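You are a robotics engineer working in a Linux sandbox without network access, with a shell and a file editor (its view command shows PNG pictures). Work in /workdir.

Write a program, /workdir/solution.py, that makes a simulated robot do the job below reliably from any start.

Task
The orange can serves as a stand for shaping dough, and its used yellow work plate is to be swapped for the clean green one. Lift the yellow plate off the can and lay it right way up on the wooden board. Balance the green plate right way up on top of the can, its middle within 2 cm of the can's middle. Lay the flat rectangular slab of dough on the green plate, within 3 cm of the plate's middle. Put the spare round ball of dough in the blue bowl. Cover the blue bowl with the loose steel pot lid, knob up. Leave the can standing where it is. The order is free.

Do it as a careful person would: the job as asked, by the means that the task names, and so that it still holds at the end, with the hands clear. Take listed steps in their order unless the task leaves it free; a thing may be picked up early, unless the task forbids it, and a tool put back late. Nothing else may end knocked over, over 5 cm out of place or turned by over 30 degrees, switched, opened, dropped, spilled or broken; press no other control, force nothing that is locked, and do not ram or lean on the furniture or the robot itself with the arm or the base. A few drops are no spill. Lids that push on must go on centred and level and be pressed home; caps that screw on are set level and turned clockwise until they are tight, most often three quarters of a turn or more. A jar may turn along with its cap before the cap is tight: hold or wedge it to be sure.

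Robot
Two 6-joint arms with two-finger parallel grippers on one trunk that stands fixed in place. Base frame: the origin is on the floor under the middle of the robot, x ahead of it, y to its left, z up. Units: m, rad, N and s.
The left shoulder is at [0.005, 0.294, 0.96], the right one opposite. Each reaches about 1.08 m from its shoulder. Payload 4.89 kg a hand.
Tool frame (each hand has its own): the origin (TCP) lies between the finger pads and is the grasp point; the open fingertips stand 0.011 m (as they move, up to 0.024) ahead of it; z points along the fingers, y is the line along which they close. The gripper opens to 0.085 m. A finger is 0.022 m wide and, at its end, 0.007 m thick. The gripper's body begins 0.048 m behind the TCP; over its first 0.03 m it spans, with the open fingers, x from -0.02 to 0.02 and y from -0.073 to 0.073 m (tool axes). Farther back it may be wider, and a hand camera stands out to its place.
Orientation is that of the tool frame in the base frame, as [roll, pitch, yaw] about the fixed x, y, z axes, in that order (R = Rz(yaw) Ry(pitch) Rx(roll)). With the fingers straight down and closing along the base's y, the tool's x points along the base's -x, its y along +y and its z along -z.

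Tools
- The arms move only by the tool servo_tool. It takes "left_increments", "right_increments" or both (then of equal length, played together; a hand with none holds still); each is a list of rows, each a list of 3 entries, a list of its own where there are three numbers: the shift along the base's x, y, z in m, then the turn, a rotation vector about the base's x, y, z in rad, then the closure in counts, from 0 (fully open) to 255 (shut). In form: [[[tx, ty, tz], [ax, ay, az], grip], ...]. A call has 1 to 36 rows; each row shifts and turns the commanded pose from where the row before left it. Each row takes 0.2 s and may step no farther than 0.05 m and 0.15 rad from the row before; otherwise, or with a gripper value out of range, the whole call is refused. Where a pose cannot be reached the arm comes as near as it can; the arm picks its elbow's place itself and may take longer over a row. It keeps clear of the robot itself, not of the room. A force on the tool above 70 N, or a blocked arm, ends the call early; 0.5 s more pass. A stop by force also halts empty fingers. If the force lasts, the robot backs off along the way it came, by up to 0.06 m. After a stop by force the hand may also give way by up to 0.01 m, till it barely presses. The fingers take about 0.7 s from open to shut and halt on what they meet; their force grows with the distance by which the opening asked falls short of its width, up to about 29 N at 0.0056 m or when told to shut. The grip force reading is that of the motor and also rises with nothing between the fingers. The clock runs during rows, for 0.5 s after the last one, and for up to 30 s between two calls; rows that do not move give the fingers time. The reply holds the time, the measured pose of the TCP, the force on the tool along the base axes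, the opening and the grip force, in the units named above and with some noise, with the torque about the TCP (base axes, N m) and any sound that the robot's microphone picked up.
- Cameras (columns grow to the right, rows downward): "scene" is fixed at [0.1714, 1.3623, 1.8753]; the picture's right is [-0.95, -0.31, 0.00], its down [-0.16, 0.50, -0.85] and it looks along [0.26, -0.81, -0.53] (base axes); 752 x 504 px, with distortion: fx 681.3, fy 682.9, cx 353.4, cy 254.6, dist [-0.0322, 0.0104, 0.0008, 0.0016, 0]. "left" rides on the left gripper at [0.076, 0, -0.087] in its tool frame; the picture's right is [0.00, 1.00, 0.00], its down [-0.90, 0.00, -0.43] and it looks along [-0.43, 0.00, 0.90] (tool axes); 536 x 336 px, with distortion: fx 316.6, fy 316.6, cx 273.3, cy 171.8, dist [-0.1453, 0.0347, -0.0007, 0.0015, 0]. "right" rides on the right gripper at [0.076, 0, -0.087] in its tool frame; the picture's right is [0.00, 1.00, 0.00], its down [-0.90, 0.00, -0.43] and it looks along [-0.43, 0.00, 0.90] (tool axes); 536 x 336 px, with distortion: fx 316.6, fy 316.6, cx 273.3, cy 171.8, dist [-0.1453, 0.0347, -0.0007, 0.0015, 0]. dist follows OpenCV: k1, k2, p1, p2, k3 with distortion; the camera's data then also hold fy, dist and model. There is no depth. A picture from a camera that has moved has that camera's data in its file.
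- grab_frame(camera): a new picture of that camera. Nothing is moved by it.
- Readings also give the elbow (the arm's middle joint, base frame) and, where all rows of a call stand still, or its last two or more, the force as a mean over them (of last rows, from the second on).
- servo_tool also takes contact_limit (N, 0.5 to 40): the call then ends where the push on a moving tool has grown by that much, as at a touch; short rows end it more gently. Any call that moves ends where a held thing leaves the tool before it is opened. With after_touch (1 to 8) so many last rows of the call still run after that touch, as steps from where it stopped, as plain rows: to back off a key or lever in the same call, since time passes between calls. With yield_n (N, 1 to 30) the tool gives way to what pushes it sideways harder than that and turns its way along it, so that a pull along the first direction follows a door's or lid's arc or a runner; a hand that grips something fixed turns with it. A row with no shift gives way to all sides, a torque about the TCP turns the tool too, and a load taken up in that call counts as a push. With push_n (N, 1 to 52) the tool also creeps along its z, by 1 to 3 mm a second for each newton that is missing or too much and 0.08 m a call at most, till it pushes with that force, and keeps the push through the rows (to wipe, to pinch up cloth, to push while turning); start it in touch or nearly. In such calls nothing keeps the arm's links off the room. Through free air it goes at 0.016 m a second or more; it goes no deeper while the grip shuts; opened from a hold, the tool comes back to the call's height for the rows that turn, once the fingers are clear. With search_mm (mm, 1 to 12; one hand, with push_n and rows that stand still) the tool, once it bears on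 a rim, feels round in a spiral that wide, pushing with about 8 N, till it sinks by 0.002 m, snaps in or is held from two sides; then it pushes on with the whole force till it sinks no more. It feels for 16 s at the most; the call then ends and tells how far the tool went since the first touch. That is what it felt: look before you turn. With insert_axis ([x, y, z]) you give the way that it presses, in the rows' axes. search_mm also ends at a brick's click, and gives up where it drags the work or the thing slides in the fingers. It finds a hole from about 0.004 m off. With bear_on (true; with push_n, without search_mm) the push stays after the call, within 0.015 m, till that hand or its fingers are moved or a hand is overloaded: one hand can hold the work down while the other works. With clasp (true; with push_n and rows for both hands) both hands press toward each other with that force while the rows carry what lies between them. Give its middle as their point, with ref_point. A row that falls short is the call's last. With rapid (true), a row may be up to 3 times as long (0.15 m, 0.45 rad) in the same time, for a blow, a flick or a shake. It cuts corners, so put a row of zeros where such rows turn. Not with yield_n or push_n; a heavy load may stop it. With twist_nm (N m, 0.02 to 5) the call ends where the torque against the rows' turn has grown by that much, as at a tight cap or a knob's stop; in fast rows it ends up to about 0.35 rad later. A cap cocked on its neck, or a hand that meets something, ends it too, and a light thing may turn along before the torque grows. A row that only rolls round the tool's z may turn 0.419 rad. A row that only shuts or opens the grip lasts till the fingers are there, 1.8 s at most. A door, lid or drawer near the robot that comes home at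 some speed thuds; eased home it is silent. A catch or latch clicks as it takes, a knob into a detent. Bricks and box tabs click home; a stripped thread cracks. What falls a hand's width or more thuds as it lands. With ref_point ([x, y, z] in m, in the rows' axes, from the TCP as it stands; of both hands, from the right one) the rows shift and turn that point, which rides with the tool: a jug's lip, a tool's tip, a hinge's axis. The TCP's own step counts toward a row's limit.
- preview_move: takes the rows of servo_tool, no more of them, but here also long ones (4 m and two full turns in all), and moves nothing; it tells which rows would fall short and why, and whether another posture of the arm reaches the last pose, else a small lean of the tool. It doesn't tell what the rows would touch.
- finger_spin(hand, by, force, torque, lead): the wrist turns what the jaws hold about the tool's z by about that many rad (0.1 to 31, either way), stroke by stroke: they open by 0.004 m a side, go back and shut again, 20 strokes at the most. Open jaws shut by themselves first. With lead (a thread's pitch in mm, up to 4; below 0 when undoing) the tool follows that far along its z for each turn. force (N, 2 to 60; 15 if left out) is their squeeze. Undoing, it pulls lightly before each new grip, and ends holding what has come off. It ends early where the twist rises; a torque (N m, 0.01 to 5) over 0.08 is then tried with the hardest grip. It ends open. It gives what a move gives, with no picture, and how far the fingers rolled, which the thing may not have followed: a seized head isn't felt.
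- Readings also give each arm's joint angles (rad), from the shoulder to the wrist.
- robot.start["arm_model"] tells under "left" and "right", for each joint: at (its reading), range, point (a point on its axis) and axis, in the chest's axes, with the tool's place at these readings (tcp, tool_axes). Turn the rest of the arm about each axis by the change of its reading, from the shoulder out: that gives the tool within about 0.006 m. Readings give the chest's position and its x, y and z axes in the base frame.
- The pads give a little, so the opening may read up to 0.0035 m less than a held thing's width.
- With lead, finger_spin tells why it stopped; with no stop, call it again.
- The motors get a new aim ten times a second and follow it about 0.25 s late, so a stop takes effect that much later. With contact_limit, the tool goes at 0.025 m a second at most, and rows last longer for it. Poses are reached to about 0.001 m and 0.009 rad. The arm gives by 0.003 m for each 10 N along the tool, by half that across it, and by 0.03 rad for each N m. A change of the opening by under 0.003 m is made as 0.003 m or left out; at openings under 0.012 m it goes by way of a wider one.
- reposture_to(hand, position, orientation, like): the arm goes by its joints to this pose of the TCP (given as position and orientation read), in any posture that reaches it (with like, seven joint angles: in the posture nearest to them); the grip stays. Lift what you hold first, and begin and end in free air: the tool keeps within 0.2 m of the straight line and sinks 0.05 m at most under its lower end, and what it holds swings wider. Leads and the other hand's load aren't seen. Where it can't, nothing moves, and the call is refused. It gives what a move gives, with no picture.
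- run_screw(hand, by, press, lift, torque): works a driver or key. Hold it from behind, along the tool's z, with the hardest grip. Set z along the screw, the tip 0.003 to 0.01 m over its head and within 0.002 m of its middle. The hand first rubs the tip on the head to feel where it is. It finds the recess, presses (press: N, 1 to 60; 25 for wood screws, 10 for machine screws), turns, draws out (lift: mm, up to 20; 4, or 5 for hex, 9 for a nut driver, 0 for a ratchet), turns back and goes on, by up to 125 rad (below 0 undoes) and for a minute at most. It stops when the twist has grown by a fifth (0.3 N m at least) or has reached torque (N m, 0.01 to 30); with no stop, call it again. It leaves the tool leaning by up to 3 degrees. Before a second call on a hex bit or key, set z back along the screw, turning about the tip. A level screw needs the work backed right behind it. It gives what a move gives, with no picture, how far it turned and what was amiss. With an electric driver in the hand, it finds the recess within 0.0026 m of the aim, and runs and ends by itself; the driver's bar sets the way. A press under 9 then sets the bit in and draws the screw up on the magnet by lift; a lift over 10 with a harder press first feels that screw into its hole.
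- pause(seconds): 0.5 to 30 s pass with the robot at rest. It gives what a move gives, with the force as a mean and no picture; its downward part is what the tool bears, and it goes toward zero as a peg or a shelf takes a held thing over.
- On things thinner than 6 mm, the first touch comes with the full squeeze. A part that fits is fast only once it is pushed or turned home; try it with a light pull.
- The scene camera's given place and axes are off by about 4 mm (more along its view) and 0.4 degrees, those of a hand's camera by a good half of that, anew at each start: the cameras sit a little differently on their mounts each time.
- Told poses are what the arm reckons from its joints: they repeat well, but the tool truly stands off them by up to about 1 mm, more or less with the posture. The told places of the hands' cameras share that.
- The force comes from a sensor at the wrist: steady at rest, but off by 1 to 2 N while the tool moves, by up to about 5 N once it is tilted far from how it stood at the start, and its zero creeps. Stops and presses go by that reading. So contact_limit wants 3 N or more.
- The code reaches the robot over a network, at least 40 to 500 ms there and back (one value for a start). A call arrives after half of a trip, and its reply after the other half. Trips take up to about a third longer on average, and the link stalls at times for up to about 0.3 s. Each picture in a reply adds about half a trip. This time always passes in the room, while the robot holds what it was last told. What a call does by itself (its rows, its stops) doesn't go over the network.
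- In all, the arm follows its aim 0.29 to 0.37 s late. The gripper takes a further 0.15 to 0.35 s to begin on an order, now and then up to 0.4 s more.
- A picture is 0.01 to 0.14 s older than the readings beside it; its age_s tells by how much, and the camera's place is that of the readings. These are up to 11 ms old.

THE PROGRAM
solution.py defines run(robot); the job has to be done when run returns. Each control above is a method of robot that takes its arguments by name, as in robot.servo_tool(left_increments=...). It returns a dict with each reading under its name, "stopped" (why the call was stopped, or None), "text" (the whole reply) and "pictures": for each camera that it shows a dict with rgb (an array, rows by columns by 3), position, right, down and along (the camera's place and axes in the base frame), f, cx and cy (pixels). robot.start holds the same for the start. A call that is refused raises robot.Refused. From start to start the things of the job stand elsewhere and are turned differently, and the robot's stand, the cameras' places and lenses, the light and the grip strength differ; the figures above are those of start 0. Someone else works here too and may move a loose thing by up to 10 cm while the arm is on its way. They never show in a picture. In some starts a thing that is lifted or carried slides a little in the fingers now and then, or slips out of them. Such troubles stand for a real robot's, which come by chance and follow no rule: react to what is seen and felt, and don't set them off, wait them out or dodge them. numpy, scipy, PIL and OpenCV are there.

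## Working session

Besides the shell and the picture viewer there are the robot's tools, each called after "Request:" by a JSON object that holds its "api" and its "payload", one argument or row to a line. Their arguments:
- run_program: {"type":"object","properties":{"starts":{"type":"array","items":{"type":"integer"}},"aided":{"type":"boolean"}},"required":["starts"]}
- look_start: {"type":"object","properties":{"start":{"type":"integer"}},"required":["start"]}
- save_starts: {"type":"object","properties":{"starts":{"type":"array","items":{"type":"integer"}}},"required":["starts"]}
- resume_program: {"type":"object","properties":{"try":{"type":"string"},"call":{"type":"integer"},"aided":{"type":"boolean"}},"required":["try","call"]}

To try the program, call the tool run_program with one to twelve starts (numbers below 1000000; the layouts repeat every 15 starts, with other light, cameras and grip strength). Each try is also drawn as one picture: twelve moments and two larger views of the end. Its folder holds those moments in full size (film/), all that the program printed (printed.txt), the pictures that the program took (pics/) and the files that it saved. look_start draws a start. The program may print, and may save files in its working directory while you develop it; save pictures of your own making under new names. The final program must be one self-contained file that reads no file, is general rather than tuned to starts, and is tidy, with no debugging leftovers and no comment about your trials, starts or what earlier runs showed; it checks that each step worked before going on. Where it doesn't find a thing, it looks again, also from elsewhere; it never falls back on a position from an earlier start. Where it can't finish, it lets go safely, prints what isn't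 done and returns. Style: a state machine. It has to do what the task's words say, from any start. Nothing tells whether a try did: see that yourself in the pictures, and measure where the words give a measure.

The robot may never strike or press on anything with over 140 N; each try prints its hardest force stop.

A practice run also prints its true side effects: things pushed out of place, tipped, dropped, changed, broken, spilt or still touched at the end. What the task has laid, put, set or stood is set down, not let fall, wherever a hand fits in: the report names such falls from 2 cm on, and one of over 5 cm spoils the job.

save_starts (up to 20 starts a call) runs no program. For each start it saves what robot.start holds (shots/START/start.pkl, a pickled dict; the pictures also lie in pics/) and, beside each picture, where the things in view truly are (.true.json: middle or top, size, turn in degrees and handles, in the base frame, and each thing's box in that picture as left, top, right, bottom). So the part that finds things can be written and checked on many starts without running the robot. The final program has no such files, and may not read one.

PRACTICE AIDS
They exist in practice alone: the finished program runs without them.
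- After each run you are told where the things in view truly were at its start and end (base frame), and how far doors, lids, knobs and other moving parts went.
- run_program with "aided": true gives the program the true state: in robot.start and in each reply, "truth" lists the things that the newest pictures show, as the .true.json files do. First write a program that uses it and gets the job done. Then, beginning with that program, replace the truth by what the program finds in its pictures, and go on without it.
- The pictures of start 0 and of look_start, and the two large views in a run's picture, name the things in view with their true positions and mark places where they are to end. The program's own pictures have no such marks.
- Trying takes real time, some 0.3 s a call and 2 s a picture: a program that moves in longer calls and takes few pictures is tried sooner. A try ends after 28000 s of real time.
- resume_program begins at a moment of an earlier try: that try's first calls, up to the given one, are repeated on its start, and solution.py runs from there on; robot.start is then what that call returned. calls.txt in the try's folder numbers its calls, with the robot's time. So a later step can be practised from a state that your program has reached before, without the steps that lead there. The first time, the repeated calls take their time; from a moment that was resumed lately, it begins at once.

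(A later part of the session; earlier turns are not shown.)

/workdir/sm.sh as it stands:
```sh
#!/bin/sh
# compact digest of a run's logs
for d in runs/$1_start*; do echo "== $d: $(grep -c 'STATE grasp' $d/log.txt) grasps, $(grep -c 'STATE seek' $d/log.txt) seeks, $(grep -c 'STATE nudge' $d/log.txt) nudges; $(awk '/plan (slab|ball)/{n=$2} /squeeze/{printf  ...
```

Request:
{"api": "run_program", "payload": {
  "starts": [4,7,8,9,10,12,13,14,105,107],
  "aided": true
}}

```text
start 4: the program ran to its end; ended at 426 s after 271 calls; force stops 0; side effects: none; picture: runs/021_start4/film.png
truly, at the start (base frame, m): fruit plate middle [0.68, -0.07, 1.026], turned -90.0 degrees; wooden board middle [0.603, 0.166, 0.908], turned 2.0 degrees; bread plate middle [0.65, -0.3, 0.964], turned -90.0 degrees; peach can middle [0.68, -0.07, 0.957], turned -90.0 degrees; dough slab middle [0.778, -0.235, 0.909], turned -1.0 degrees; dough ball middle [0.857, -0.177, 0.917], turned -91.0 degrees; soup bowl middle [0.65, -0.3, 0.931], turned -90.0 degrees; pot lid middle [0.845, -0.01, 0.922], turned -90.0 degrees; strainer middle [0.7, -0.473, 1.291], turned -90.0 degrees; oven function knob middle [0.491, -0.628, 1.18], turned to 0.0 degrees (shut 0.0, open 120.0); silicone pot grip middle [0.45, -0.593, 1.051], turned -90.0 degrees; silicone pot grip middle [0.45, -0.676, 1.051], turned -90.0 degrees; tea strainer middle [0.87, -0.485, 1.279], turned -90.0 degrees
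truly, at the end (base frame, m): fruit plate middle [0.603, 0.166, 0.927], turned -65.0 degrees; wooden board middle [0.603, 0.166, 0.908], turned 2.0 degrees; bread plate middle [0.681, -0.07, 1.026], turned -82.0 degrees; peach can middle [0.68, -0.07, 0.957], turned -90.0 degrees; dough slab middle [0.68, -0.07, 1.033], turned 15.0 degrees; soup bowl middle [0.65, -0.3, 0.931], turned -89.0 degrees; pot lid middle [0.651, -0.298, 0.984], turned -134.0 degrees; strainer middle [0.7, -0.473, 1.291], turned -90.0 degrees; silicone pot grip middle [0.45, -0.593, 1.051], turned -90.0 degrees; oven function knob middle [0.491, -0.628, 1.18], turned to 0.0 degrees (shut 0.0, open 120.0)
truly, parts that move: oven function knob turns from 0 (shut) to 120 (open) degrees: 0 at the start, 0 to 0 on the way, 0 at the end; kettle whistle turns from 0 (shut) to 70 (open) degrees: -0 at the start, -0 to -0 on the way, -0 at the end; front right gas knob turns from 0 (shut) to 180 (open) degrees: 0 at the start, 0 to 0 on the way, 0 at the end; back right gas knob turns from 0 (shut) to 180 (open) degrees: 0 at the start, 0 to 0 on the way, 0 at the end; back middle gas knob turns from 0 (shut) to 180 (open) degrees: 0 at the start, 0 to 0 on the way, 0 at the end; utensil unit top drawer slides from 0 (shut) to 430 (open) mm: 0 at the start, 0 to 0 on the way, 0 at the end; oven door turns from 0 (shut) to 88 (open) degrees: -0 at the start, -0 to -0 on the way, -0 at the end
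Setback in lift: stopped in row 4 (right hand): the held thing left the tool; the commanded pose is now the measured one
Setback in carry: the slab has slipped out
Setback in carry: stopped in row 9 (right hand): the held thing left the tool; the commanded pose is now the measured one

start 7: the program ran to its end; ended at 326 s after 186 calls; force stops 0; side effects: dough ball broken; picture: runs/021_start7/film.png
truly, at the start (base frame, m): fruit plate middle [0.73, -0.02, 1.026], turned -90.0 degrees; wooden board middle [0.71, 0.2, 0.908], turned 0.0 degrees; bread plate middle [0.7, -0.25, 0.964], turned -90.0 degrees; peach can middle [0.73, -0.02, 0.957], turned -90.0 degrees; dough slab middle [0.839, -0.173, 0.909], turned -92.0 degrees; dough ball middle [0.907, -0.127, 0.917], turned -91.0 degrees; soup bowl middle [0.7, -0.25, 0.931], turned -90.0 degrees; pot lid middle [0.895, 0.04, 0.922], turned -90.0 degrees; oven function knob middle [0.541, -0.577, 1.18], turned to 0.0 degrees (shut 0.0, open 120.0); strainer middle [0.75, -0.423, 1.291], turned -90.0 degrees; silicone pot grip middle [0.5, -0.542, 1.051], turned -90.0 degrees; silicone pot grip middle [0.5, -0.625, 1.051], turned -90.0 degrees; microwave door middle [0.478, -0.686, 1.391], turned to 0.0 degrees (shut 0.0, open 100.0)
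truly, at the end (base frame, m): fruit plate middle [0.708, 0.201, 0.927], turned -54.0 degrees; wooden board middle [0.708, 0.202, 0.908], turned 0.0 degrees; bread plate middle [0.731, -0.02, 1.026], turned -87.0 degrees; peach can middle [0.73, -0.02, 0.957], turned -90.0 degrees; dough slab middle [0.731, -0.022, 1.033], turned -83.0 degrees; soup bowl middle [0.7, -0.25, 0.931], turned -90.0 degrees; pot lid middle [0.7, -0.249, 0.984], turned -99.0 degrees; silicone pot grip middle [0.5, -0.542, 1.051], turned -90.0 degrees; oven function knob middle [0.541, -0.577, 1.18], turned to 0.0 degrees (shut 0.0, open 120.0)
truly, parts that move: oven function knob turns from 0 (shut) to 120 (open) degrees: 0 at the start, 0 to 0 on the way, 0 at the end; microwave door turns from 0 (shut) to 100 (open) degrees: 0 at the start, 0 to 0 on the way, 0 at the end; utensil unit top drawer slides from 0 (shut) to 430 (open) mm: 0 at the start, 0 to 0 on the way, 0 at the end; front right gas knob turns from 0 (shut) to 180 (open) degrees: 0 at the start, 0 to 0 on the way, 0 at the end; oven door turns from 0 (shut) to 88 (open) degrees: -0 at the start, -0 to -0 on the way, -0 at the end; utensil unit second drawer slides from 0 (shut) to 430 (open) mm: 0 at the start, 0 to 0 on the way, 0 at the end; kettle whistle turns from 0 (shut) to 70 (open) degrees: -0 at the start, -0 to -0 on the way, -0 at the end

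start 8: the program ran to its end; ended at 486 s after 317 calls; force stops 0; side effects: dough slab broken; picture: runs/021_start8/film.png
truly, at the start (base frame, m): fruit plate middle [0.73, -0.02, 1.026], turned -90.0 degrees; wooden board middle [0.71, 0.2, 0.908], turned 0.0 degrees; bread plate middle [0.7, -0.25, 0.964], turned -90.0 degrees; peach can middle [0.73, -0.02, 0.957], turned -90.0 degrees; dough slab middle [0.861, -0.278, 0.909], turned 92.0 degrees; dough ball middle [0.907, -0.127, 0.917], turned -91.0 degrees; soup bowl middle [0.7, -0.25, 0.931], turned -90.0 degrees; pot lid middle [0.895, 0.04, 0.922], turned -90.0 degrees; strainer middle [0.75, -0.423, 1.291], turned -90.0 degrees; oven function knob middle [0.541, -0.578, 1.18], turned to 0.0 degrees (shut 0.0, open 120.0); silicone pot grip middle [0.5, -0.543, 1.051], turned -90.0 degrees; silicone pot grip middle [0.5, -0.626, 1.051], turned -90.0 degrees
truly, at the end (base frame, m): fruit plate middle [0.709, 0.2, 0.927], turned -63.0 degrees; wooden board middle [0.706, 0.202, 0.908], turned 0.0 degrees; bread plate middle [0.72, -0.024, 1.026], turned -88.0 degrees; peach can middle [0.73, -0.02, 0.957], turned -90.0 degrees; soup bowl middle [0.701, -0.25, 0.931], turned -90.0 degrees; pot lid middle [0.7, -0.251, 0.984], turned -69.0 degrees; silicone pot grip middle [0.5, -0.543, 1.051], turned -90.0 degrees; oven function knob middle [0.541, -0.578, 1.18], turned to 0.0 degrees (shut 0.0, open 120.0)
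truly, parts that move: oven function knob turns from 0 (shut) to 120 (open) degrees: 0 at the start, 0 to 0 on the way, 0 at the end; kettle whistle turns from 0 (shut) to 70 (open) degrees: -0 at the start, -0 to -0 on the way, -0 at the end; front right gas knob turns from 0 (shut) to 180 (open) degrees: 0 at the start, 0 to 0 on the way, 0 at the end; back right gas knob turns from 0 (shut) to 180 (open) degrees: 0 at the start, 0 to 0 on the way, 0 at the end; back middle gas knob turns from 0 (shut) to 180 (open) degrees: 0 at the start, 0 to 0 on the way, 0 at the end; utensil unit top drawer slides from 0 (shut) to 430 (open) mm: 0 at the start, 0 to 0 on the way, 0 at the end; oven door turns from 0 (shut) to 88 (open) degrees: -0 at the start, -0 to -0 on the way, -0 at the end; utensil unit second drawer slides from 0 (shut) to 430 (open) mm: 0 at the start, 0 to 0 on the way, 0 at the end
Setback in set_down: the ball met something above its place
Not done: lay the slab of dough on the green plate.

start 9: the program ran to its end; ended at 321 s after 209 calls; force stops 0; side effects: none; picture: runs/021_start9/film.png
truly, at the start (base frame, m): fruit plate middle [0.68, -0.07, 1.026], turned -90.0 degrees; wooden board middle [0.66, 0.15, 0.908], turned 0.0 degrees; bread plate middle [0.65, -0.3, 0.964], turned -90.0 degrees; peach can middle [0.68, -0.07, 0.957], turned -90.0 degrees; dough slab middle [0.73, -0.175, 0.909], turned -1.0 degrees; dough ball middle [0.857, -0.177, 0.917], turned -91.0 degrees; soup bowl middle [0.65, -0.3, 0.931], turned -90.0 degrees; pot lid middle [0.845, -0.01, 0.922], turned -90.0 degrees; strainer middle [0.7, -0.473, 1.291], turned -90.0 degrees; oven function knob middle [0.491, -0.628, 1.18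], turned to 0.0 degrees (shut 0.0, open 120.0); silicone pot grip middle [0.45, -0.592, 1.051], turned -90.0 degrees; silicone pot grip middle [0.45, -0.676, 1.051], turned -90.0 degrees; microwave door middle [0.428, -0.736, 1.391], turned to 0.0 degrees (shut 0.0, open 100.0)
truly, at the end (base frame, m): fruit plate middle [0.658, 0.156, 0.927], turned -71.0 degrees; wooden board middle [0.657, 0.155, 0.908], turned 1.0 degrees; bread plate middle [0.682, -0.069, 1.026], turned -81.0 degrees; peach can middle [0.68, -0.07, 0.957], turned -90.0 degrees; dough slab middle [0.682, -0.068, 1.033], turned 61.0 degrees; soup bowl middle [0.65, -0.3, 0.931], turned -90.0 degrees; pot lid middle [0.651, -0.3, 0.984], turned -114.0 degrees; strainer middle [0.7, -0.473, 1.291], turned -90.0 degrees; silicone pot grip middle [0.45, -0.592, 1.051], turned -90.0 degrees; oven function knob middle [0.491, -0.628, 1.18], turned to 0.0 degrees (shut 0.0, open 120.0)
truly, parts that move: oven function knob turns from 0 (shut) to 120 (open) degrees: 0 at the start, 0 to 0 on the way, 0 at the end; microwave door turns from 0 (shut) to 100 (open) degrees: 0 at the start, 0 to 0 on the way, 0 at the end; kettle whistle turns from 0 (shut) to 70 (open) degrees: -0 at the start, -0 to -0 on the way, -0 at the end; front right gas knob turns from 0 (shut) to 180 (open) degrees: 0 at the start, 0 to 0 on the way, 0 at the end; back right gas knob turns from 0 (shut) to 180 (open) degrees: 0 at the start, 0 to 0 on the way, 0 at the end; utensil unit top drawer slides from 0 (shut) to 430 (open) mm: 0 at the start, 0 to 0 on the way, 0 at the end; utensil unit second drawer slides from 0 (shut) to 430 (open) mm: 0 at the start, 0 to 0 on the way, 0 at the end; oven door turns from 0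 (shut) to 88 (open) degrees: -0 at the start, -0 to -0 on the way, -0 at the end

start 10: the program ran to its end; ended at 287 s after 176 calls; force stops 0; side effects: none; picture: runs/021_start10/film.png
truly, at the start (base frame, m): fruit plate middle [0.63, -0.02, 1.026], turned -90.0 degrees; wooden board middle [0.576, 0.246, 0.908], turned 177.0 degrees; bread plate middle [0.6, -0.25, 0.964], turned -90.0 degrees; peach can middle [0.63, -0.02, 0.957], turned -90.0 degrees; dough slab middle [0.735, -0.216, 0.909], turned -158.0 degrees; dough ball middle [0.807, -0.127, 0.917], turned -91.0 degrees; soup bowl middle [0.6, -0.25, 0.931], turned -90.0 degrees; pot lid middle [0.795, 0.04, 0.922], turned -90.0 degrees; strainer middle [0.65, -0.423, 1.291], turned -90.0 degrees; oven function knob middle [0.441, -0.578, 1.18], turned to 0.0 degrees (shut 0.0, open 120.0); silicone pot grip middle [0.4, -0.543, 1.051], turned -90.0 degrees; silicone pot grip middle [0.4, -0.626, 1.051], turned -90.0 degrees
truly, at the end (base frame, m): fruit plate middle [0.578, 0.249, 0.927], turned -48.0 degrees; wooden board middle [0.576, 0.246, 0.908], turned 177.0 degrees; bread plate middle [0.629, -0.021, 1.026], turned -81.0 degrees; peach can middle [0.63, -0.02, 0.957], turned -90.0 degrees; dough slab middle [0.63, -0.021, 1.033], turned -97.0 degrees; soup bowl middle [0.6, -0.25, 0.931], turned -90.0 degrees; pot lid middle [0.6, -0.252, 0.984], turned -116.0 degrees; strainer middle [0.65, -0.423, 1.291], turned -90.0 degrees; oven function knob middle [0.441, -0.578, 1.18], turned to 0.0 degrees (shut 0.0, open 120.0); silicone pot grip middle [0.4, -0.543, 1.051], turned -90.0 degrees
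truly, parts that move: oven function knob turns from 0 (shut) to 120 (open) degrees: 0 at the start, 0 to 0 on the way, 0 at the end; microwave door turns from 0 (shut) to 100 (open) degrees: 0 at the start, 0 to 0 on the way, 0 at the end; utensil unit top drawer slides from 0 (shut) to 430 (open) mm: 0 at the start, 0 to 0 on the way, 0 at the end; kettle whistle turns from 0 (shut) to 70 (open) degrees: -0 at the start, -0 to -0 on the way, -0 at the end; front right gas knob turns from 0 (shut) to 180 (open) degrees: 0 at the start, 0 to 0 on the way, 0 at the end; back right gas knob turns from 0 (shut) to 180 (open) degrees: 0 at the start, 0 to 0 on the way, 0 at the end; oven door turns from 0 (shut) to 88 (open) degrees: -0 at the start, -0 to -0 on the way, -0 at the end; utensil unit second drawer slides from 0 (shut) to 430 (open) mm: 0 at the start, 0 to 0 on the way, 0 at the end

start 12: the program ran to its end; ended at 308 s after 191 calls; force stops 0; side effects: none; picture: runs/021_start12/film.png
truly, at the start (base frame, m): fruit plate middle [0.58, 0.08, 1.026], turned -90.0 degrees; wooden board middle [0.505, 0.281, 0.908], turned -174.0 degrees; bread plate middle [0.55, -0.15, 0.964], turned -90.0 degrees; peach can middle [0.58, 0.08, 0.957], turned -90.0 degrees; dough slab middle [0.662, -0.277, 0.909], turned 79.0 degrees; dough ball middle [0.757, -0.027, 0.917], turned -91.0 degrees; soup bowl middle [0.55, -0.15, 0.931], turned -90.0 degrees; pot lid middle [0.745, 0.14, 0.922], turned -90.0 degrees; strainer middle [0.6, -0.323, 1.291], turned -90.0 degrees; silicone pot grip middle [0.35, -0.442, 1.051], turned -90.0 degrees; silicone pot grip middle [0.35, -0.525, 1.051], turned -90.0 degrees; microwave door middle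 [0.328, -0.586, 1.391], turned to 0.0 degrees (shut 0.0, open 100.0)
truly, at the end (base frame, m): fruit plate middle [0.504, 0.284, 0.927], turned -120.0 degrees; wooden board middle [0.505, 0.281, 0.908], turned -174.0 degrees; bread plate middle [0.577, 0.079, 1.026], turned -81.0 degrees; peach can middle [0.58, 0.08, 0.957], turned -90.0 degrees; dough slab middle [0.578, 0.079, 1.033], turned 60.0 degrees; soup bowl middle [0.55, -0.15, 0.931], turned -90.0 degrees; pot lid middle [0.552, -0.15, 0.984], turned -115.0 degrees; strainer middle [0.6, -0.323, 1.291], turned -90.0 degrees; oven function knob middle [0.391, -0.477, 1.18], turned to 0.0 degrees (shut 0.0, open 120.0); silicone pot grip middle [0.35, -0.442, 1.051], turned -90.0 degrees; silicone pot grip middle [0.35, -0.525, 1.051], turned -90.0 degrees; microwave door middle [0.328, -0.586, 1.391], turned to 0.0 degrees (shut 0.0, open 100.0)
truly, parts that move: microwave door turns from 0 (shut) to 100 (open) degrees: 0 at the start, 0 to 0 on the way, 0 at the end; oven function knob turns from 0 (shut) to 120 (open) degrees: 0 at the start, 0 to 0 on the way, 0 at the end; front right gas knob turns from 0 (shut) to 180 (open) degrees: 0 at the start, 0 to 0 on the way, 0 at the end; kettle whistle turns from 0 (shut) to 70 (open) degrees: -0 at the start, -0 to -0 on the way, -0 at the end; back right gas knob turns from 0 (shut) to 180 (open) degrees: 0 at the start, 0 to 0 on the way, 0 at the end; back middle gas knob turns from 0 (shut) to 180 (open) degrees: 0 at the start, 0 to 0 on the way, 0 at the end; utensil unit top drawer slides from 0 (shut) to 430 (open) mm: 0 at the start, 0 to 0 on the way, 0 at the end; oven door turns from 0 (shut) to 88 (open) degrees: -0 at the start,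 -0 to -0 on the way, -0 at the end

start 13: the program ran to its end; ended at 370 s after 217 calls; force stops 0; side effects: dough slab was dropped, not set down; dough slab was let fall 11 cm into its place; picture: runs/021_start13/film.png
truly, at the start (base frame, m): fruit plate middle [0.68, 0.03, 1.026], turned -90.0 degrees; wooden board middle [0.597, 0.214, 0.908], turned -1.0 degrees; bread plate middle [0.65, -0.2, 0.964], turned -90.0 degrees; peach can middle [0.68, 0.03, 0.957], turned -90.0 degrees; dough slab middle [0.694, -0.335, 0.909], turned 20.0 degrees; dough ball middle [0.857, -0.077, 0.917], turned -91.0 degrees; soup bowl middle [0.65, -0.2, 0.931], turned -90.0 degrees; pot lid middle [0.845, 0.09, 0.922], turned -90.0 degrees; silicone pot grip middle [0.45, -0.493, 1.051], turned -90.0 degrees; strainer middle [0.7, -0.373, 1.291], turned -90.0 degrees; silicone pot grip middle [0.45, -0.576, 1.051], turned -90.0 degrees
truly, at the end (base frame, m): fruit plate middle [0.612, 0.228, 0.927], turned -62.0 degrees; wooden board middle [0.597, 0.214, 0.908], turned -1.0 degrees; bread plate middle [0.68, 0.03, 1.026], turned -89.0 degrees; peach can middle [0.68, 0.03, 0.957], turned -90.0 degrees; dough slab middle [0.696, -0.274, 0.909], turned 19.0 degrees; soup bowl middle [0.65, -0.2, 0.931], turned -89.0 degrees; pot lid middle [0.651, -0.199, 0.984], turned -120.0 degrees; oven function knob middle [0.491, -0.528, 1.18], turned to 0.0 degrees (shut 0.0, open 120.0); silicone pot grip middle [0.45, -0.493, 1.051], turned -90.0 degrees; strainer middle [0.7, -0.373, 1.291], turned -90.0 degrees; silicone pot grip middle [0.45, -0.576, 1.051], turned -90.0 degrees
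truly, parts that move: oven function knob turns from 0 (shut) to 120 (open) degrees: 0 at the start, 0 to 0 on the way, 0 at the end; utensil unit top drawer slides from 0 (shut) to 430 (open) mm: 0 at the start, 0 to 0 on the way, 0 at the end; front right gas knob turns from 0 (shut) to 180 (open) degrees: 0 at the start, 0 to 0 on the way, 0 at the end; oven door turns from 0 (shut) to 88 (open) degrees: -0 at the start, -0 to -0 on the way, -0 at the end; utensil unit second drawer slides from 0 (shut) to 430 (open) mm: 0 at the start, 0 to 0 on the way, 0 at the end
Setback in carry: stopped in row 9 (left hand): the held thing left the tool; the commanded pose is now the measured one
Not done: lay the slab of dough on the green plate.

start 14: the program ran to its end; ended at 339 s after 190 calls; force stops 0; side effects: none; picture: runs/021_start14/film.png
truly, at the start (base frame, m): fruit plate middle [0.68, -0.02, 1.026], turned -90.0 degrees; wooden board middle [0.598, 0.185, 0.908], turned 93.0 degrees; bread plate middle [0.65, -0.25, 0.964], turned -90.0 degrees; peach can middle [0.68, -0.02, 0.957], turned -90.0 degrees; dough slab middle [0.778, -0.156, 0.909], turned 178.0 degrees; dough ball middle [0.857, -0.127, 0.917], turned -91.0 degrees; soup bowl middle [0.65, -0.25, 0.931], turned -90.0 degrees; pot lid middle [0.845, 0.04, 0.922], turned -90.0 degrees; silicone pot grip middle [0.45, -0.542, 1.051], turned -90.0 degrees; strainer middle [0.7, -0.423, 1.291], turned -90.0 degrees; tea strainer middle [0.87, -0.434, 1.279], turned -90.0 degrees
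truly, at the end (base frame, m): fruit plate middle [0.601, 0.189, 0.927], turned -87.0 degrees; wooden board middle [0.598, 0.185, 0.908], turned 93.0 degrees; bread plate middle [0.681, -0.02, 1.026], turned -87.0 degrees; peach can middle [0.68, -0.02, 0.957], turned -90.0 degrees; dough slab middle [0.68, -0.02, 1.033], turned -172.0 degrees; soup bowl middle [0.65, -0.25, 0.931], turned -90.0 degrees; pot lid middle [0.65, -0.249, 0.984], turned -92.0 degrees; oven function knob middle [0.491, -0.577, 1.18], turned to 0.0 degrees (shut 0.0, open 120.0); silicone pot grip middle [0.45, -0.542, 1.051], turned -90.0 degrees; strainer middle [0.7, -0.423, 1.291], turned -90.0 degrees
truly, parts that move: oven function knob turns from 0 (shut) to 120 (open) degrees: 0 at the start, 0 to 0 on the way, 0 at the end; utensil unit top drawer slides from 0 (shut) to 430 (open) mm: 0 at the start, 0 to 0 on the way, 0 at the end; front right gas knob turns from 0 (shut) to 180 (open) degrees: 0 at the start, 0 to 0 on the way, 0 at the end; oven door turns from 0 (shut) to 88 (open) degrees: -0 at the start, -0 to -0 on the way, -0 at the end; utensil unit second drawer slides from 0 (shut) to 430 (open) mm: 0 at the start, 0 to 0 on the way, 0 at the end; kettle whistle turns from 0 (shut) to 70 (open) degrees: -0 at the start, -0 to -0 on the way, -0 at the end

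start 105: the program ran to its end; ended at 268 s after 178 calls; force stops 0; side effects: none; picture: runs/021_start105/film.png
truly, at the start (base frame, m): fruit plate middle [0.63, 0.03, 1.026], turned -90.0 degrees; wooden board middle [0.561, 0.227, 0.908], turned -95.0 degrees; bread plate middle [0.6, -0.2, 0.964], turned -90.0 degrees; peach can middle [0.63, 0.03, 0.957], turned -90.0 degrees; dough slab middle [0.753, -0.23, 0.909], turned 95.0 degrees; dough ball middle [0.807, -0.077, 0.917], turned -91.0 degrees; soup bowl middle [0.6, -0.2, 0.931], turned -90.0 degrees; pot lid middle [0.795, 0.09, 0.922], turned -90.0 degrees; strainer middle [0.65, -0.373, 1.291], turned -90.0 degrees; silicone pot grip middle [0.4, -0.493, 1.051], turned -90.0 degrees; silicone pot grip middle [0.4, -0.576, 1.051], turned -90.0 degrees; microwave door middle [0.378, -0.636, 1.391], turned to 0.0 degrees (shut 0.0, open 100.0); tea strainer middle [0.82, -0.385, 1.279], turned -90.0 degrees; spatula middle [0.883, 0.236, 1.039], turned -126.0 degrees
truly, at the end (base frame, m): fruit plate middle [0.563, 0.229, 0.927], turned -53.0 degrees; wooden board middle [0.561, 0.227, 0.908], turned -95.0 degrees; bread plate middle [0.629, 0.03, 1.026], turned -97.0 degrees; peach can middle [0.63, 0.03, 0.957], turned -90.0 degrees; dough slab middle [0.629, 0.029, 1.033], turned -7.0 degrees; soup bowl middle [0.6, -0.2, 0.931], turned -90.0 degrees; pot lid middle [0.604, -0.2, 0.984], turned -113.0 degrees; oven function knob middle [0.441, -0.528, 1.18], turned to 0.0 degrees (shut 0.0, open 120.0); strainer middle [0.65, -0.373, 1.291], turned -90.0 degrees; silicone pot grip middle [0.4, -0.493, 1.051], turned -90.0 degrees; silicone pot grip middle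 [0.4, -0.576, 1.051], turned -90.0 degrees
truly, parts that move: microwave door turns from 0 (shut) to 100 (open) degrees: 0 at the start, 0 to 0 on the way, 0 at the end; oven function knob turns from 0 (shut) to 120 (open) degrees: 0 at the start, 0 to 0 on the way, 0 at the end; front right gas knob turns from 0 (shut) to 180 (open) degrees: 0 at the start, 0 to 0 on the way, 0 at the end; utensil unit top drawer slides from 0 (shut) to 430 (open) mm: 0 at the start, 0 to 0 on the way, 0 at the end; oven door turns from 0 (shut) to 88 (open) degrees: -0 at the start, -0 to -0 on the way, -0 at the end; utensil unit second drawer slides from 0 (shut) to 430 (open) mm: 0 at the start, 0 to 0 on the way, 0 at the end

start 107: the program ran to its end; ended at 391 s after 234 calls; force stops 0; side effects: none; picture: runs/021_start107/film.png
truly, at the start (base frame, m): fruit plate middle [0.73, -0.02, 1.026], turned -90.0 degrees; wooden board middle [0.71, 0.2, 0.908], turned 0.0 degrees; bread plate middle [0.7, -0.25, 0.964], turned -90.0 degrees; peach can middle [0.73, -0.02, 0.957], turned -90.0 degrees; dough slab middle [0.793, -0.122, 0.909], turned -155.0 degrees; dough ball middle [0.907, -0.127, 0.917], turned -91.0 degrees; soup bowl middle [0.7, -0.25, 0.931], turned -90.0 degrees; pot lid middle [0.895, 0.04, 0.922], turned -90.0 degrees; oven function knob middle [0.541, -0.577, 1.18], turned to 0.0 degrees (shut 0.0, open 120.0); silicone pot grip middle [0.5, -0.542, 1.051], turned -90.0 degrees; strainer middle [0.75, -0.423, 1.291], turned -90.0 degrees; silicone pot grip middle [0.5, -0.625, 1.051], turned -90.0 degrees
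truly, at the end (base frame, m): fruit plate middle [0.718, 0.2, 0.927], turned -49.0 degrees; wooden board middle [0.71, 0.2, 0.908], turned 0.0 degrees; bread plate middle [0.731, -0.019, 1.026], turned -67.0 degrees; peach can middle [0.73, -0.02, 0.957], turned -90.0 degrees; dough slab middle [0.729, -0.018, 1.033], turned 1.0 degrees; soup bowl middle [0.7, -0.25, 0.931], turned -90.0 degrees; pot lid middle [0.701, -0.25, 0.984], turned -104.0 degrees; silicone pot grip middle [0.5, -0.542, 1.051], turned -90.0 degrees; oven function knob middle [0.541, -0.577, 1.18], turned to 0.0 degrees (shut 0.0, open 120.0)
truly, parts that move: oven function knob turns from 0 (shut) to 120 (open) degrees: 0 at the start, 0 to 0 on the way, 0 at the end; utensil unit top drawer slides from 0 (shut) to 430 (open) mm: 0 at the start, 0 to 0 on the way, 0 at the end; kettle whistle turns from 0 (shut) to 70 (open) degrees: -0 at the start, -0 to -0 on the way, -0 at the end; front right gas knob turns from 0 (shut) to 180 (open) degrees: 0 at the start, 0 to 0 on the way, 0 at the end; utensil unit second drawer slides from 0 (shut) to 430 (open) mm: 0 at the start, 0 to 0 on the way, 0 at the end
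Setback in lift: stopped in row 5 (right hand): the held thing left the tool; the commanded pose is now the measured one
Setback in carry: the ball has slipped out
```

```bash
cd /workdir && ./sm.sh 021
```

```text
== runs/021_start10: 5 grasps, 0 seeks, 0 nudges; slab 44.5>43.2/4.1 ball 47.3>48.8/4.2 
== runs/021_start105: 5 grasps, 0 seeks, 0 nudges; slab 44.5>45.6/1.8 ball 47.3>48.4/2.1 ball 45.2>46.8/3.1 
== runs/021_start107: 6 grasps, 0 seeks, 0 nudges; slab 44.5>45.6/3.1 ball 47.3>48.0/2.3 ball 45.6>46.8/3.1 ball 47.3>49.2/4.7 
== runs/021_start12: 5 grasps, 3 seeks, 0 nudges; slab 44.5>45.1/2.3 ball 47.3>48.6/4.5 
== runs/021_start13: 6 grasps, 0 seeks, 0 nudges; slab 71.2>69.6/3.6 ball 47.3>48.5/4.1 
== runs/021_start14: 5 grasps, 0 seeks, 0 nudges; slab 44.5>45.6/1.8 ball 47.3>48.8/3.7 
== runs/021_start4: 7 grasps, 1 seeks, 0 nudges; slab 44.5>45.4/0.8 slab 42.0>40.3/4.7 slab 44.5>44.6/1.2 slab 42.6>41.8/3.3 ball 47.3>47.2/2.8 
== runs/021_start7: 5 grasps, 0 seeks, 0 nudges; slab 44.5>44.9/2.1 ball 47.3>47.3/2.8 
== runs/021_start8: 7 grasps, 10 seeks, 0 nudges; slab 44.5>44.8/2.3 ball 47.3>48.9/4.2 ball 47.3>47.6/1.2 ball 44.3>45.2/2.4 ball 42.6>42.8/4.5 
== runs/021_start9: 6 grasps, 0 seeks, 0 nudges; slab 44.5>44.9/2.5 ball 47.3>48.5/4.6 
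```

```bash
cd /workdir; f(){ grep -v "rrt\|STATE choose" | sed 's/ yel:.*bal:/ bal:/; s/; the commanded.*//; s/(.... *hand): the force.*//' | cut -c1-140; }; echo == 7; sed -n '/STATE grasp (.ball/,/STATE reach (.lid/p' runs/021_start7/log.txt | f | grep -v "look\|STATE"; echo == 8;  sed -n '/STATE grasp (.slab/,$p' runs/021_start8/log.txt | f | head -64
```

```text
== 7
  at grasp err [0.0005 0.0007 0.0003] None
    squeeze 0.0473 0.0473 2.8
  lift [0. 0. 0.] [0.0167 0.0167]
  hold ball [ 0.0101 -0.0004  0.022 ] tilt 34.7 seen True w 0.0468 ff 1.4
  travel right [ 0.71  -0.256  0.972] legs [(34, 0.0086), (24, 0.0267), (32, 0.0077)]
  hold ball [ 0.0125 -0.0011  0.0239] tilt 34.1 seen True w 0.0468 ff 1.1
  hold ball [ 0.0129 -0.001   0.026 ] tilt 32.2 seen True w 0.0468 ff 1.0
  hold ball [ 0.013 -0.002  0.027] tilt 30.1 seen True w 0.0468 ff 1.5
  hold ball [ 0.0127 -0.0036  0.0267] tilt 31.6 seen True w 0.0468 ff 1.4
  place score 0.0002 p [ 0.7096 -0.254   0.9527] z [ 0.18 -0.18 -0.97]
  down err [ 0.0004 -0.0002 -0.0073] F [-0.6, 0.5, -0.4] w 0.0468 None
  hold ball [ 0.0119 -0.0041  0.0264] tilt 32.8 seen True w 0.0468 ff 1.1
== 8
STATE grasp ('slab', 'right') 124.2
  at grasp err [-0.0006  0.      0.0003] None
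  look 46 lr 0.1s bal:1. sla:2+
    squeeze 0.0445 0.0448 2.3
STATE lift ('slab', 'right') 133.5
  lift [0. 0. 0.] [0.0261 0.0261]
  look 48 lr 0.1s bal:1. sla:1+h(0)
  hold slab [-0.006   0.0006  0.0279] tilt 0.5 seen True w 0.0448 ff 2.1
STATE carry ('slab', 'right') 135.3
  travel right [ 0.726 -0.013  1.076] legs [(30, 0.0167), (46, 0.0239), (3, 0.0276)]
  look 50 lr 0.1s bal:1. sla:1+h(0)
  hold slab [-0.006   0.0012  0.028 ] tilt 0.7 seen True w 0.0448 ff 1.9
  look 52 lr 0.1s bal:2+ sla:0+h(0)
  hold slab [-0.006   0.0005  0.0279] tilt 1.0 seen True w 0.0448 ff 1.8
  look 54 lr 0.1s bal:2+ sla:1+h(1)
  hold slab [-0.0062  0.0005  0.0279] tilt 3.0 seen True w 0.0448 ff 1.9
  place score 0.0084 p [ 0.7267 -0.0146  1.0516] z [ 0.18 -0.43 -0.89]
STATE set_down ('slab', 'right') 144.8
  down err [ 0.0003 -0.0004 -0.0011] F [0.1, -0.5, 1.1] w 0.0448 stopped in row 9 (right hand): the force on the tool changed by as much as 
  look 56 lr 0.1s bal:2+ sla:1+h(0)
  hold slab [-0.0043  0.0002  0.0256] tilt 5.3 seen True w 0.0448 ff 2.1
STATE release ('slab', 'right') 149.0
  look 58 lr 0.2s bal:2+ sla:1+
STATE reach ('ball', 'right') 153.1
  travel right [ 0.858 -0.088  1.08 ] legs [(29, 0.0238)]
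  look 60 lr 0.1s bal:2+ sla:1+
  travel right [ 0.898 -0.129  0.972] legs [(74, 0.0184), (10, 0.0222)]
  plan ball right score -0.0011 w 0.072 p [ 0.9042 -0.1283  0.9224] z [ 0.13  0.02 -0.99] y [-0.17  0.98  0.  ]
  look 62 lr 0.1s bal:2+ sla:1+
STATE grasp ('ball', 'right') 171.7
  at grasp err [-0.0009  0.0007 -0.0003] None
  look 64 lr 0.1s bal:2+ sla:1+
    squeeze 0.0473 0.0489 4.2
STATE lift ('ball', 'right') 181.3
  lift [0. 0. 0.] [0.0209 0.0209]
  look 66 lr 0.1s bal:2+h(14) sla:1+
  hold ball [0.0009 0.0001 0.0223] tilt 0.1 seen True w 0.0484 ff 3.7
STATE carry ('ball', 'right') 183.1
  travel right [ 0.709 -0.259  0.968] legs [(32, 0.0173), (71, 0.0209), (33, 0.0051)]
  look 68 lr 0.1s bal:2+h(13) sla:1+
  hold ball [0.0008 0.0006 0.023 ] tilt 4.8 seen True w 0.0484 ff 3.6
  look 70 lr 0.1s bal:3+h(14) sla:1+
  hold ball [0.0018 0.0008 0.0223] tilt 12.1 seen True w 0.0484 ff 4.0
  look 72 lr 0.1s bal:3+h(17) sla:1+
  hold ball [0.0022 0.0001 0.0224] tilt 20.6 seen True w 0.0484 ff 3.7
  look 74 lr 0.1s bal:3+h(21) sla:1+
  hold ball [0.0022 0.0001 0.0219] tilt 27.2 seen True w 0.0484 ff 4.4
  look 76 lr 0.1s bal:4+h(21) sla:1+
  hold ball [ 0.0018 -0.0023  0.0211] tilt 29.7 seen True w 0.0484 ff 3.5
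  place score -0.0046 p [ 0.7112 -0.2568  0.943 ] z [ 0.18 -0.18 -0.97]
STATE set_down ('ball', 'right') 204.5
  down err [ 0.0003 -0.0005 -0.0081] F [0.4, -0.2, 1.6] w 0.0484 None
  look 78 lr 0.1s bal:3+h(21) sla:2+
  hold ball [-0.0008 -0.0036  0.0235] tilt 31.8 seen True w 0.0484 ff 3.3
STATE release ('ball', 'right') 210.8
  look 80 lr 0.3s bal:3? sla:2+
STATE seek ('ball', 'right') 214.7
  seek ball [ 0.718 -0.258  0.907]
  travel right [ 0.676 -0.23   1.071] legs [(17, 0.014)]
    found ball [0.723 0.007 1.04 ] adrift 0.96 [('l', 0.87, 0.97), ('s', 0.92, 1.0)]
  look 83 lrs 0.9s bal:268+ sla:1+
STATE reach ('ball', 'left') 217.6
  travel right [ 0.348 -0.215  1.278] legs [(123, 0.0391)]
  travel left [0.686 0.007 1.203] legs [(151, 0.031), (40, 0.0241)]
```

```bash
cd /workdir && f(){ grep -v "rrt\|STATE choose" | sed 's/ yel:.*bal:/ bal:/; s/; the commanded.*//; s/(.... *hand): the force.*//' | cut -c1-150; }; echo == 13; sed -n '/STATE reach (.slab/,/STATE reach (.ball/p' runs/021_start13/log.txt | f | head -50
```

```text
== 13
STATE reach ('slab', 'left') 188.9
  travel right [ 0.342 -0.202  1.275] legs [(139, 0.0286)]
  travel left [ 0.662 -0.239  1.057] legs [(202, 0.0313)]
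  look 66 lr 0.1s bal:2+ sla:1+
  travel left [ 0.687 -0.314  0.965] legs [(69, 0.0213), (3, 0.0262)]
  plan slab left score -0.0004 w 0.085 p [ 0.6925 -0.3322  0.919 ] z [ 0.11 -0.37 -0.92] y [ 0.94  0.34 -0.03]
  look 68 lr 0.1s bal:2+ sla:0+
STATE grasp ('slab', 'left') 209.7
  at grasp err [-0.0002 -0.0005  0.0001] None
  look 70 lr 0.1s bal:2. sla:0+
    squeeze 0.0712 0.0696 3.6
STATE lift ('slab', 'left') 219.8
  lift [0.002 0.005 0.   ] [0.0029 0.0092]
  look 72 lr 0.1s bal:2. sla:2+h(0)
  hold slab [ 0.0042 -0.0007  0.0196] tilt 1.1 seen True w 0.0692 ff 3.0
STATE carry ('slab', 'left') 221.6
  travel left [0.684 0.03  1.069] legs [(32, 0.0079), (57, 0.0261), (3, 0.0269)]
SETBACK in carry: stopped in row 9 (left hand): the held thing left the tool
STATE recover ('slab', 'left') 224.8
  look 75 lrs 0.2s bal:1+ sla:129?h(0)
  hold slab [ 0.0042 -0.0007  0.0196] seen False w 0.0725 ff 0.1
STATE survey ('slab', 'left') 230.6
  travel left [0.348 0.336 1.287] legs [(171, 0.0335), (51, 0.0723)]
  look 78 lrs 0.2s bal:1+ sla:4+
STATE make_room ('slab', 'left') 237.4
STATE reach ('ball', 'left') 237.4
```

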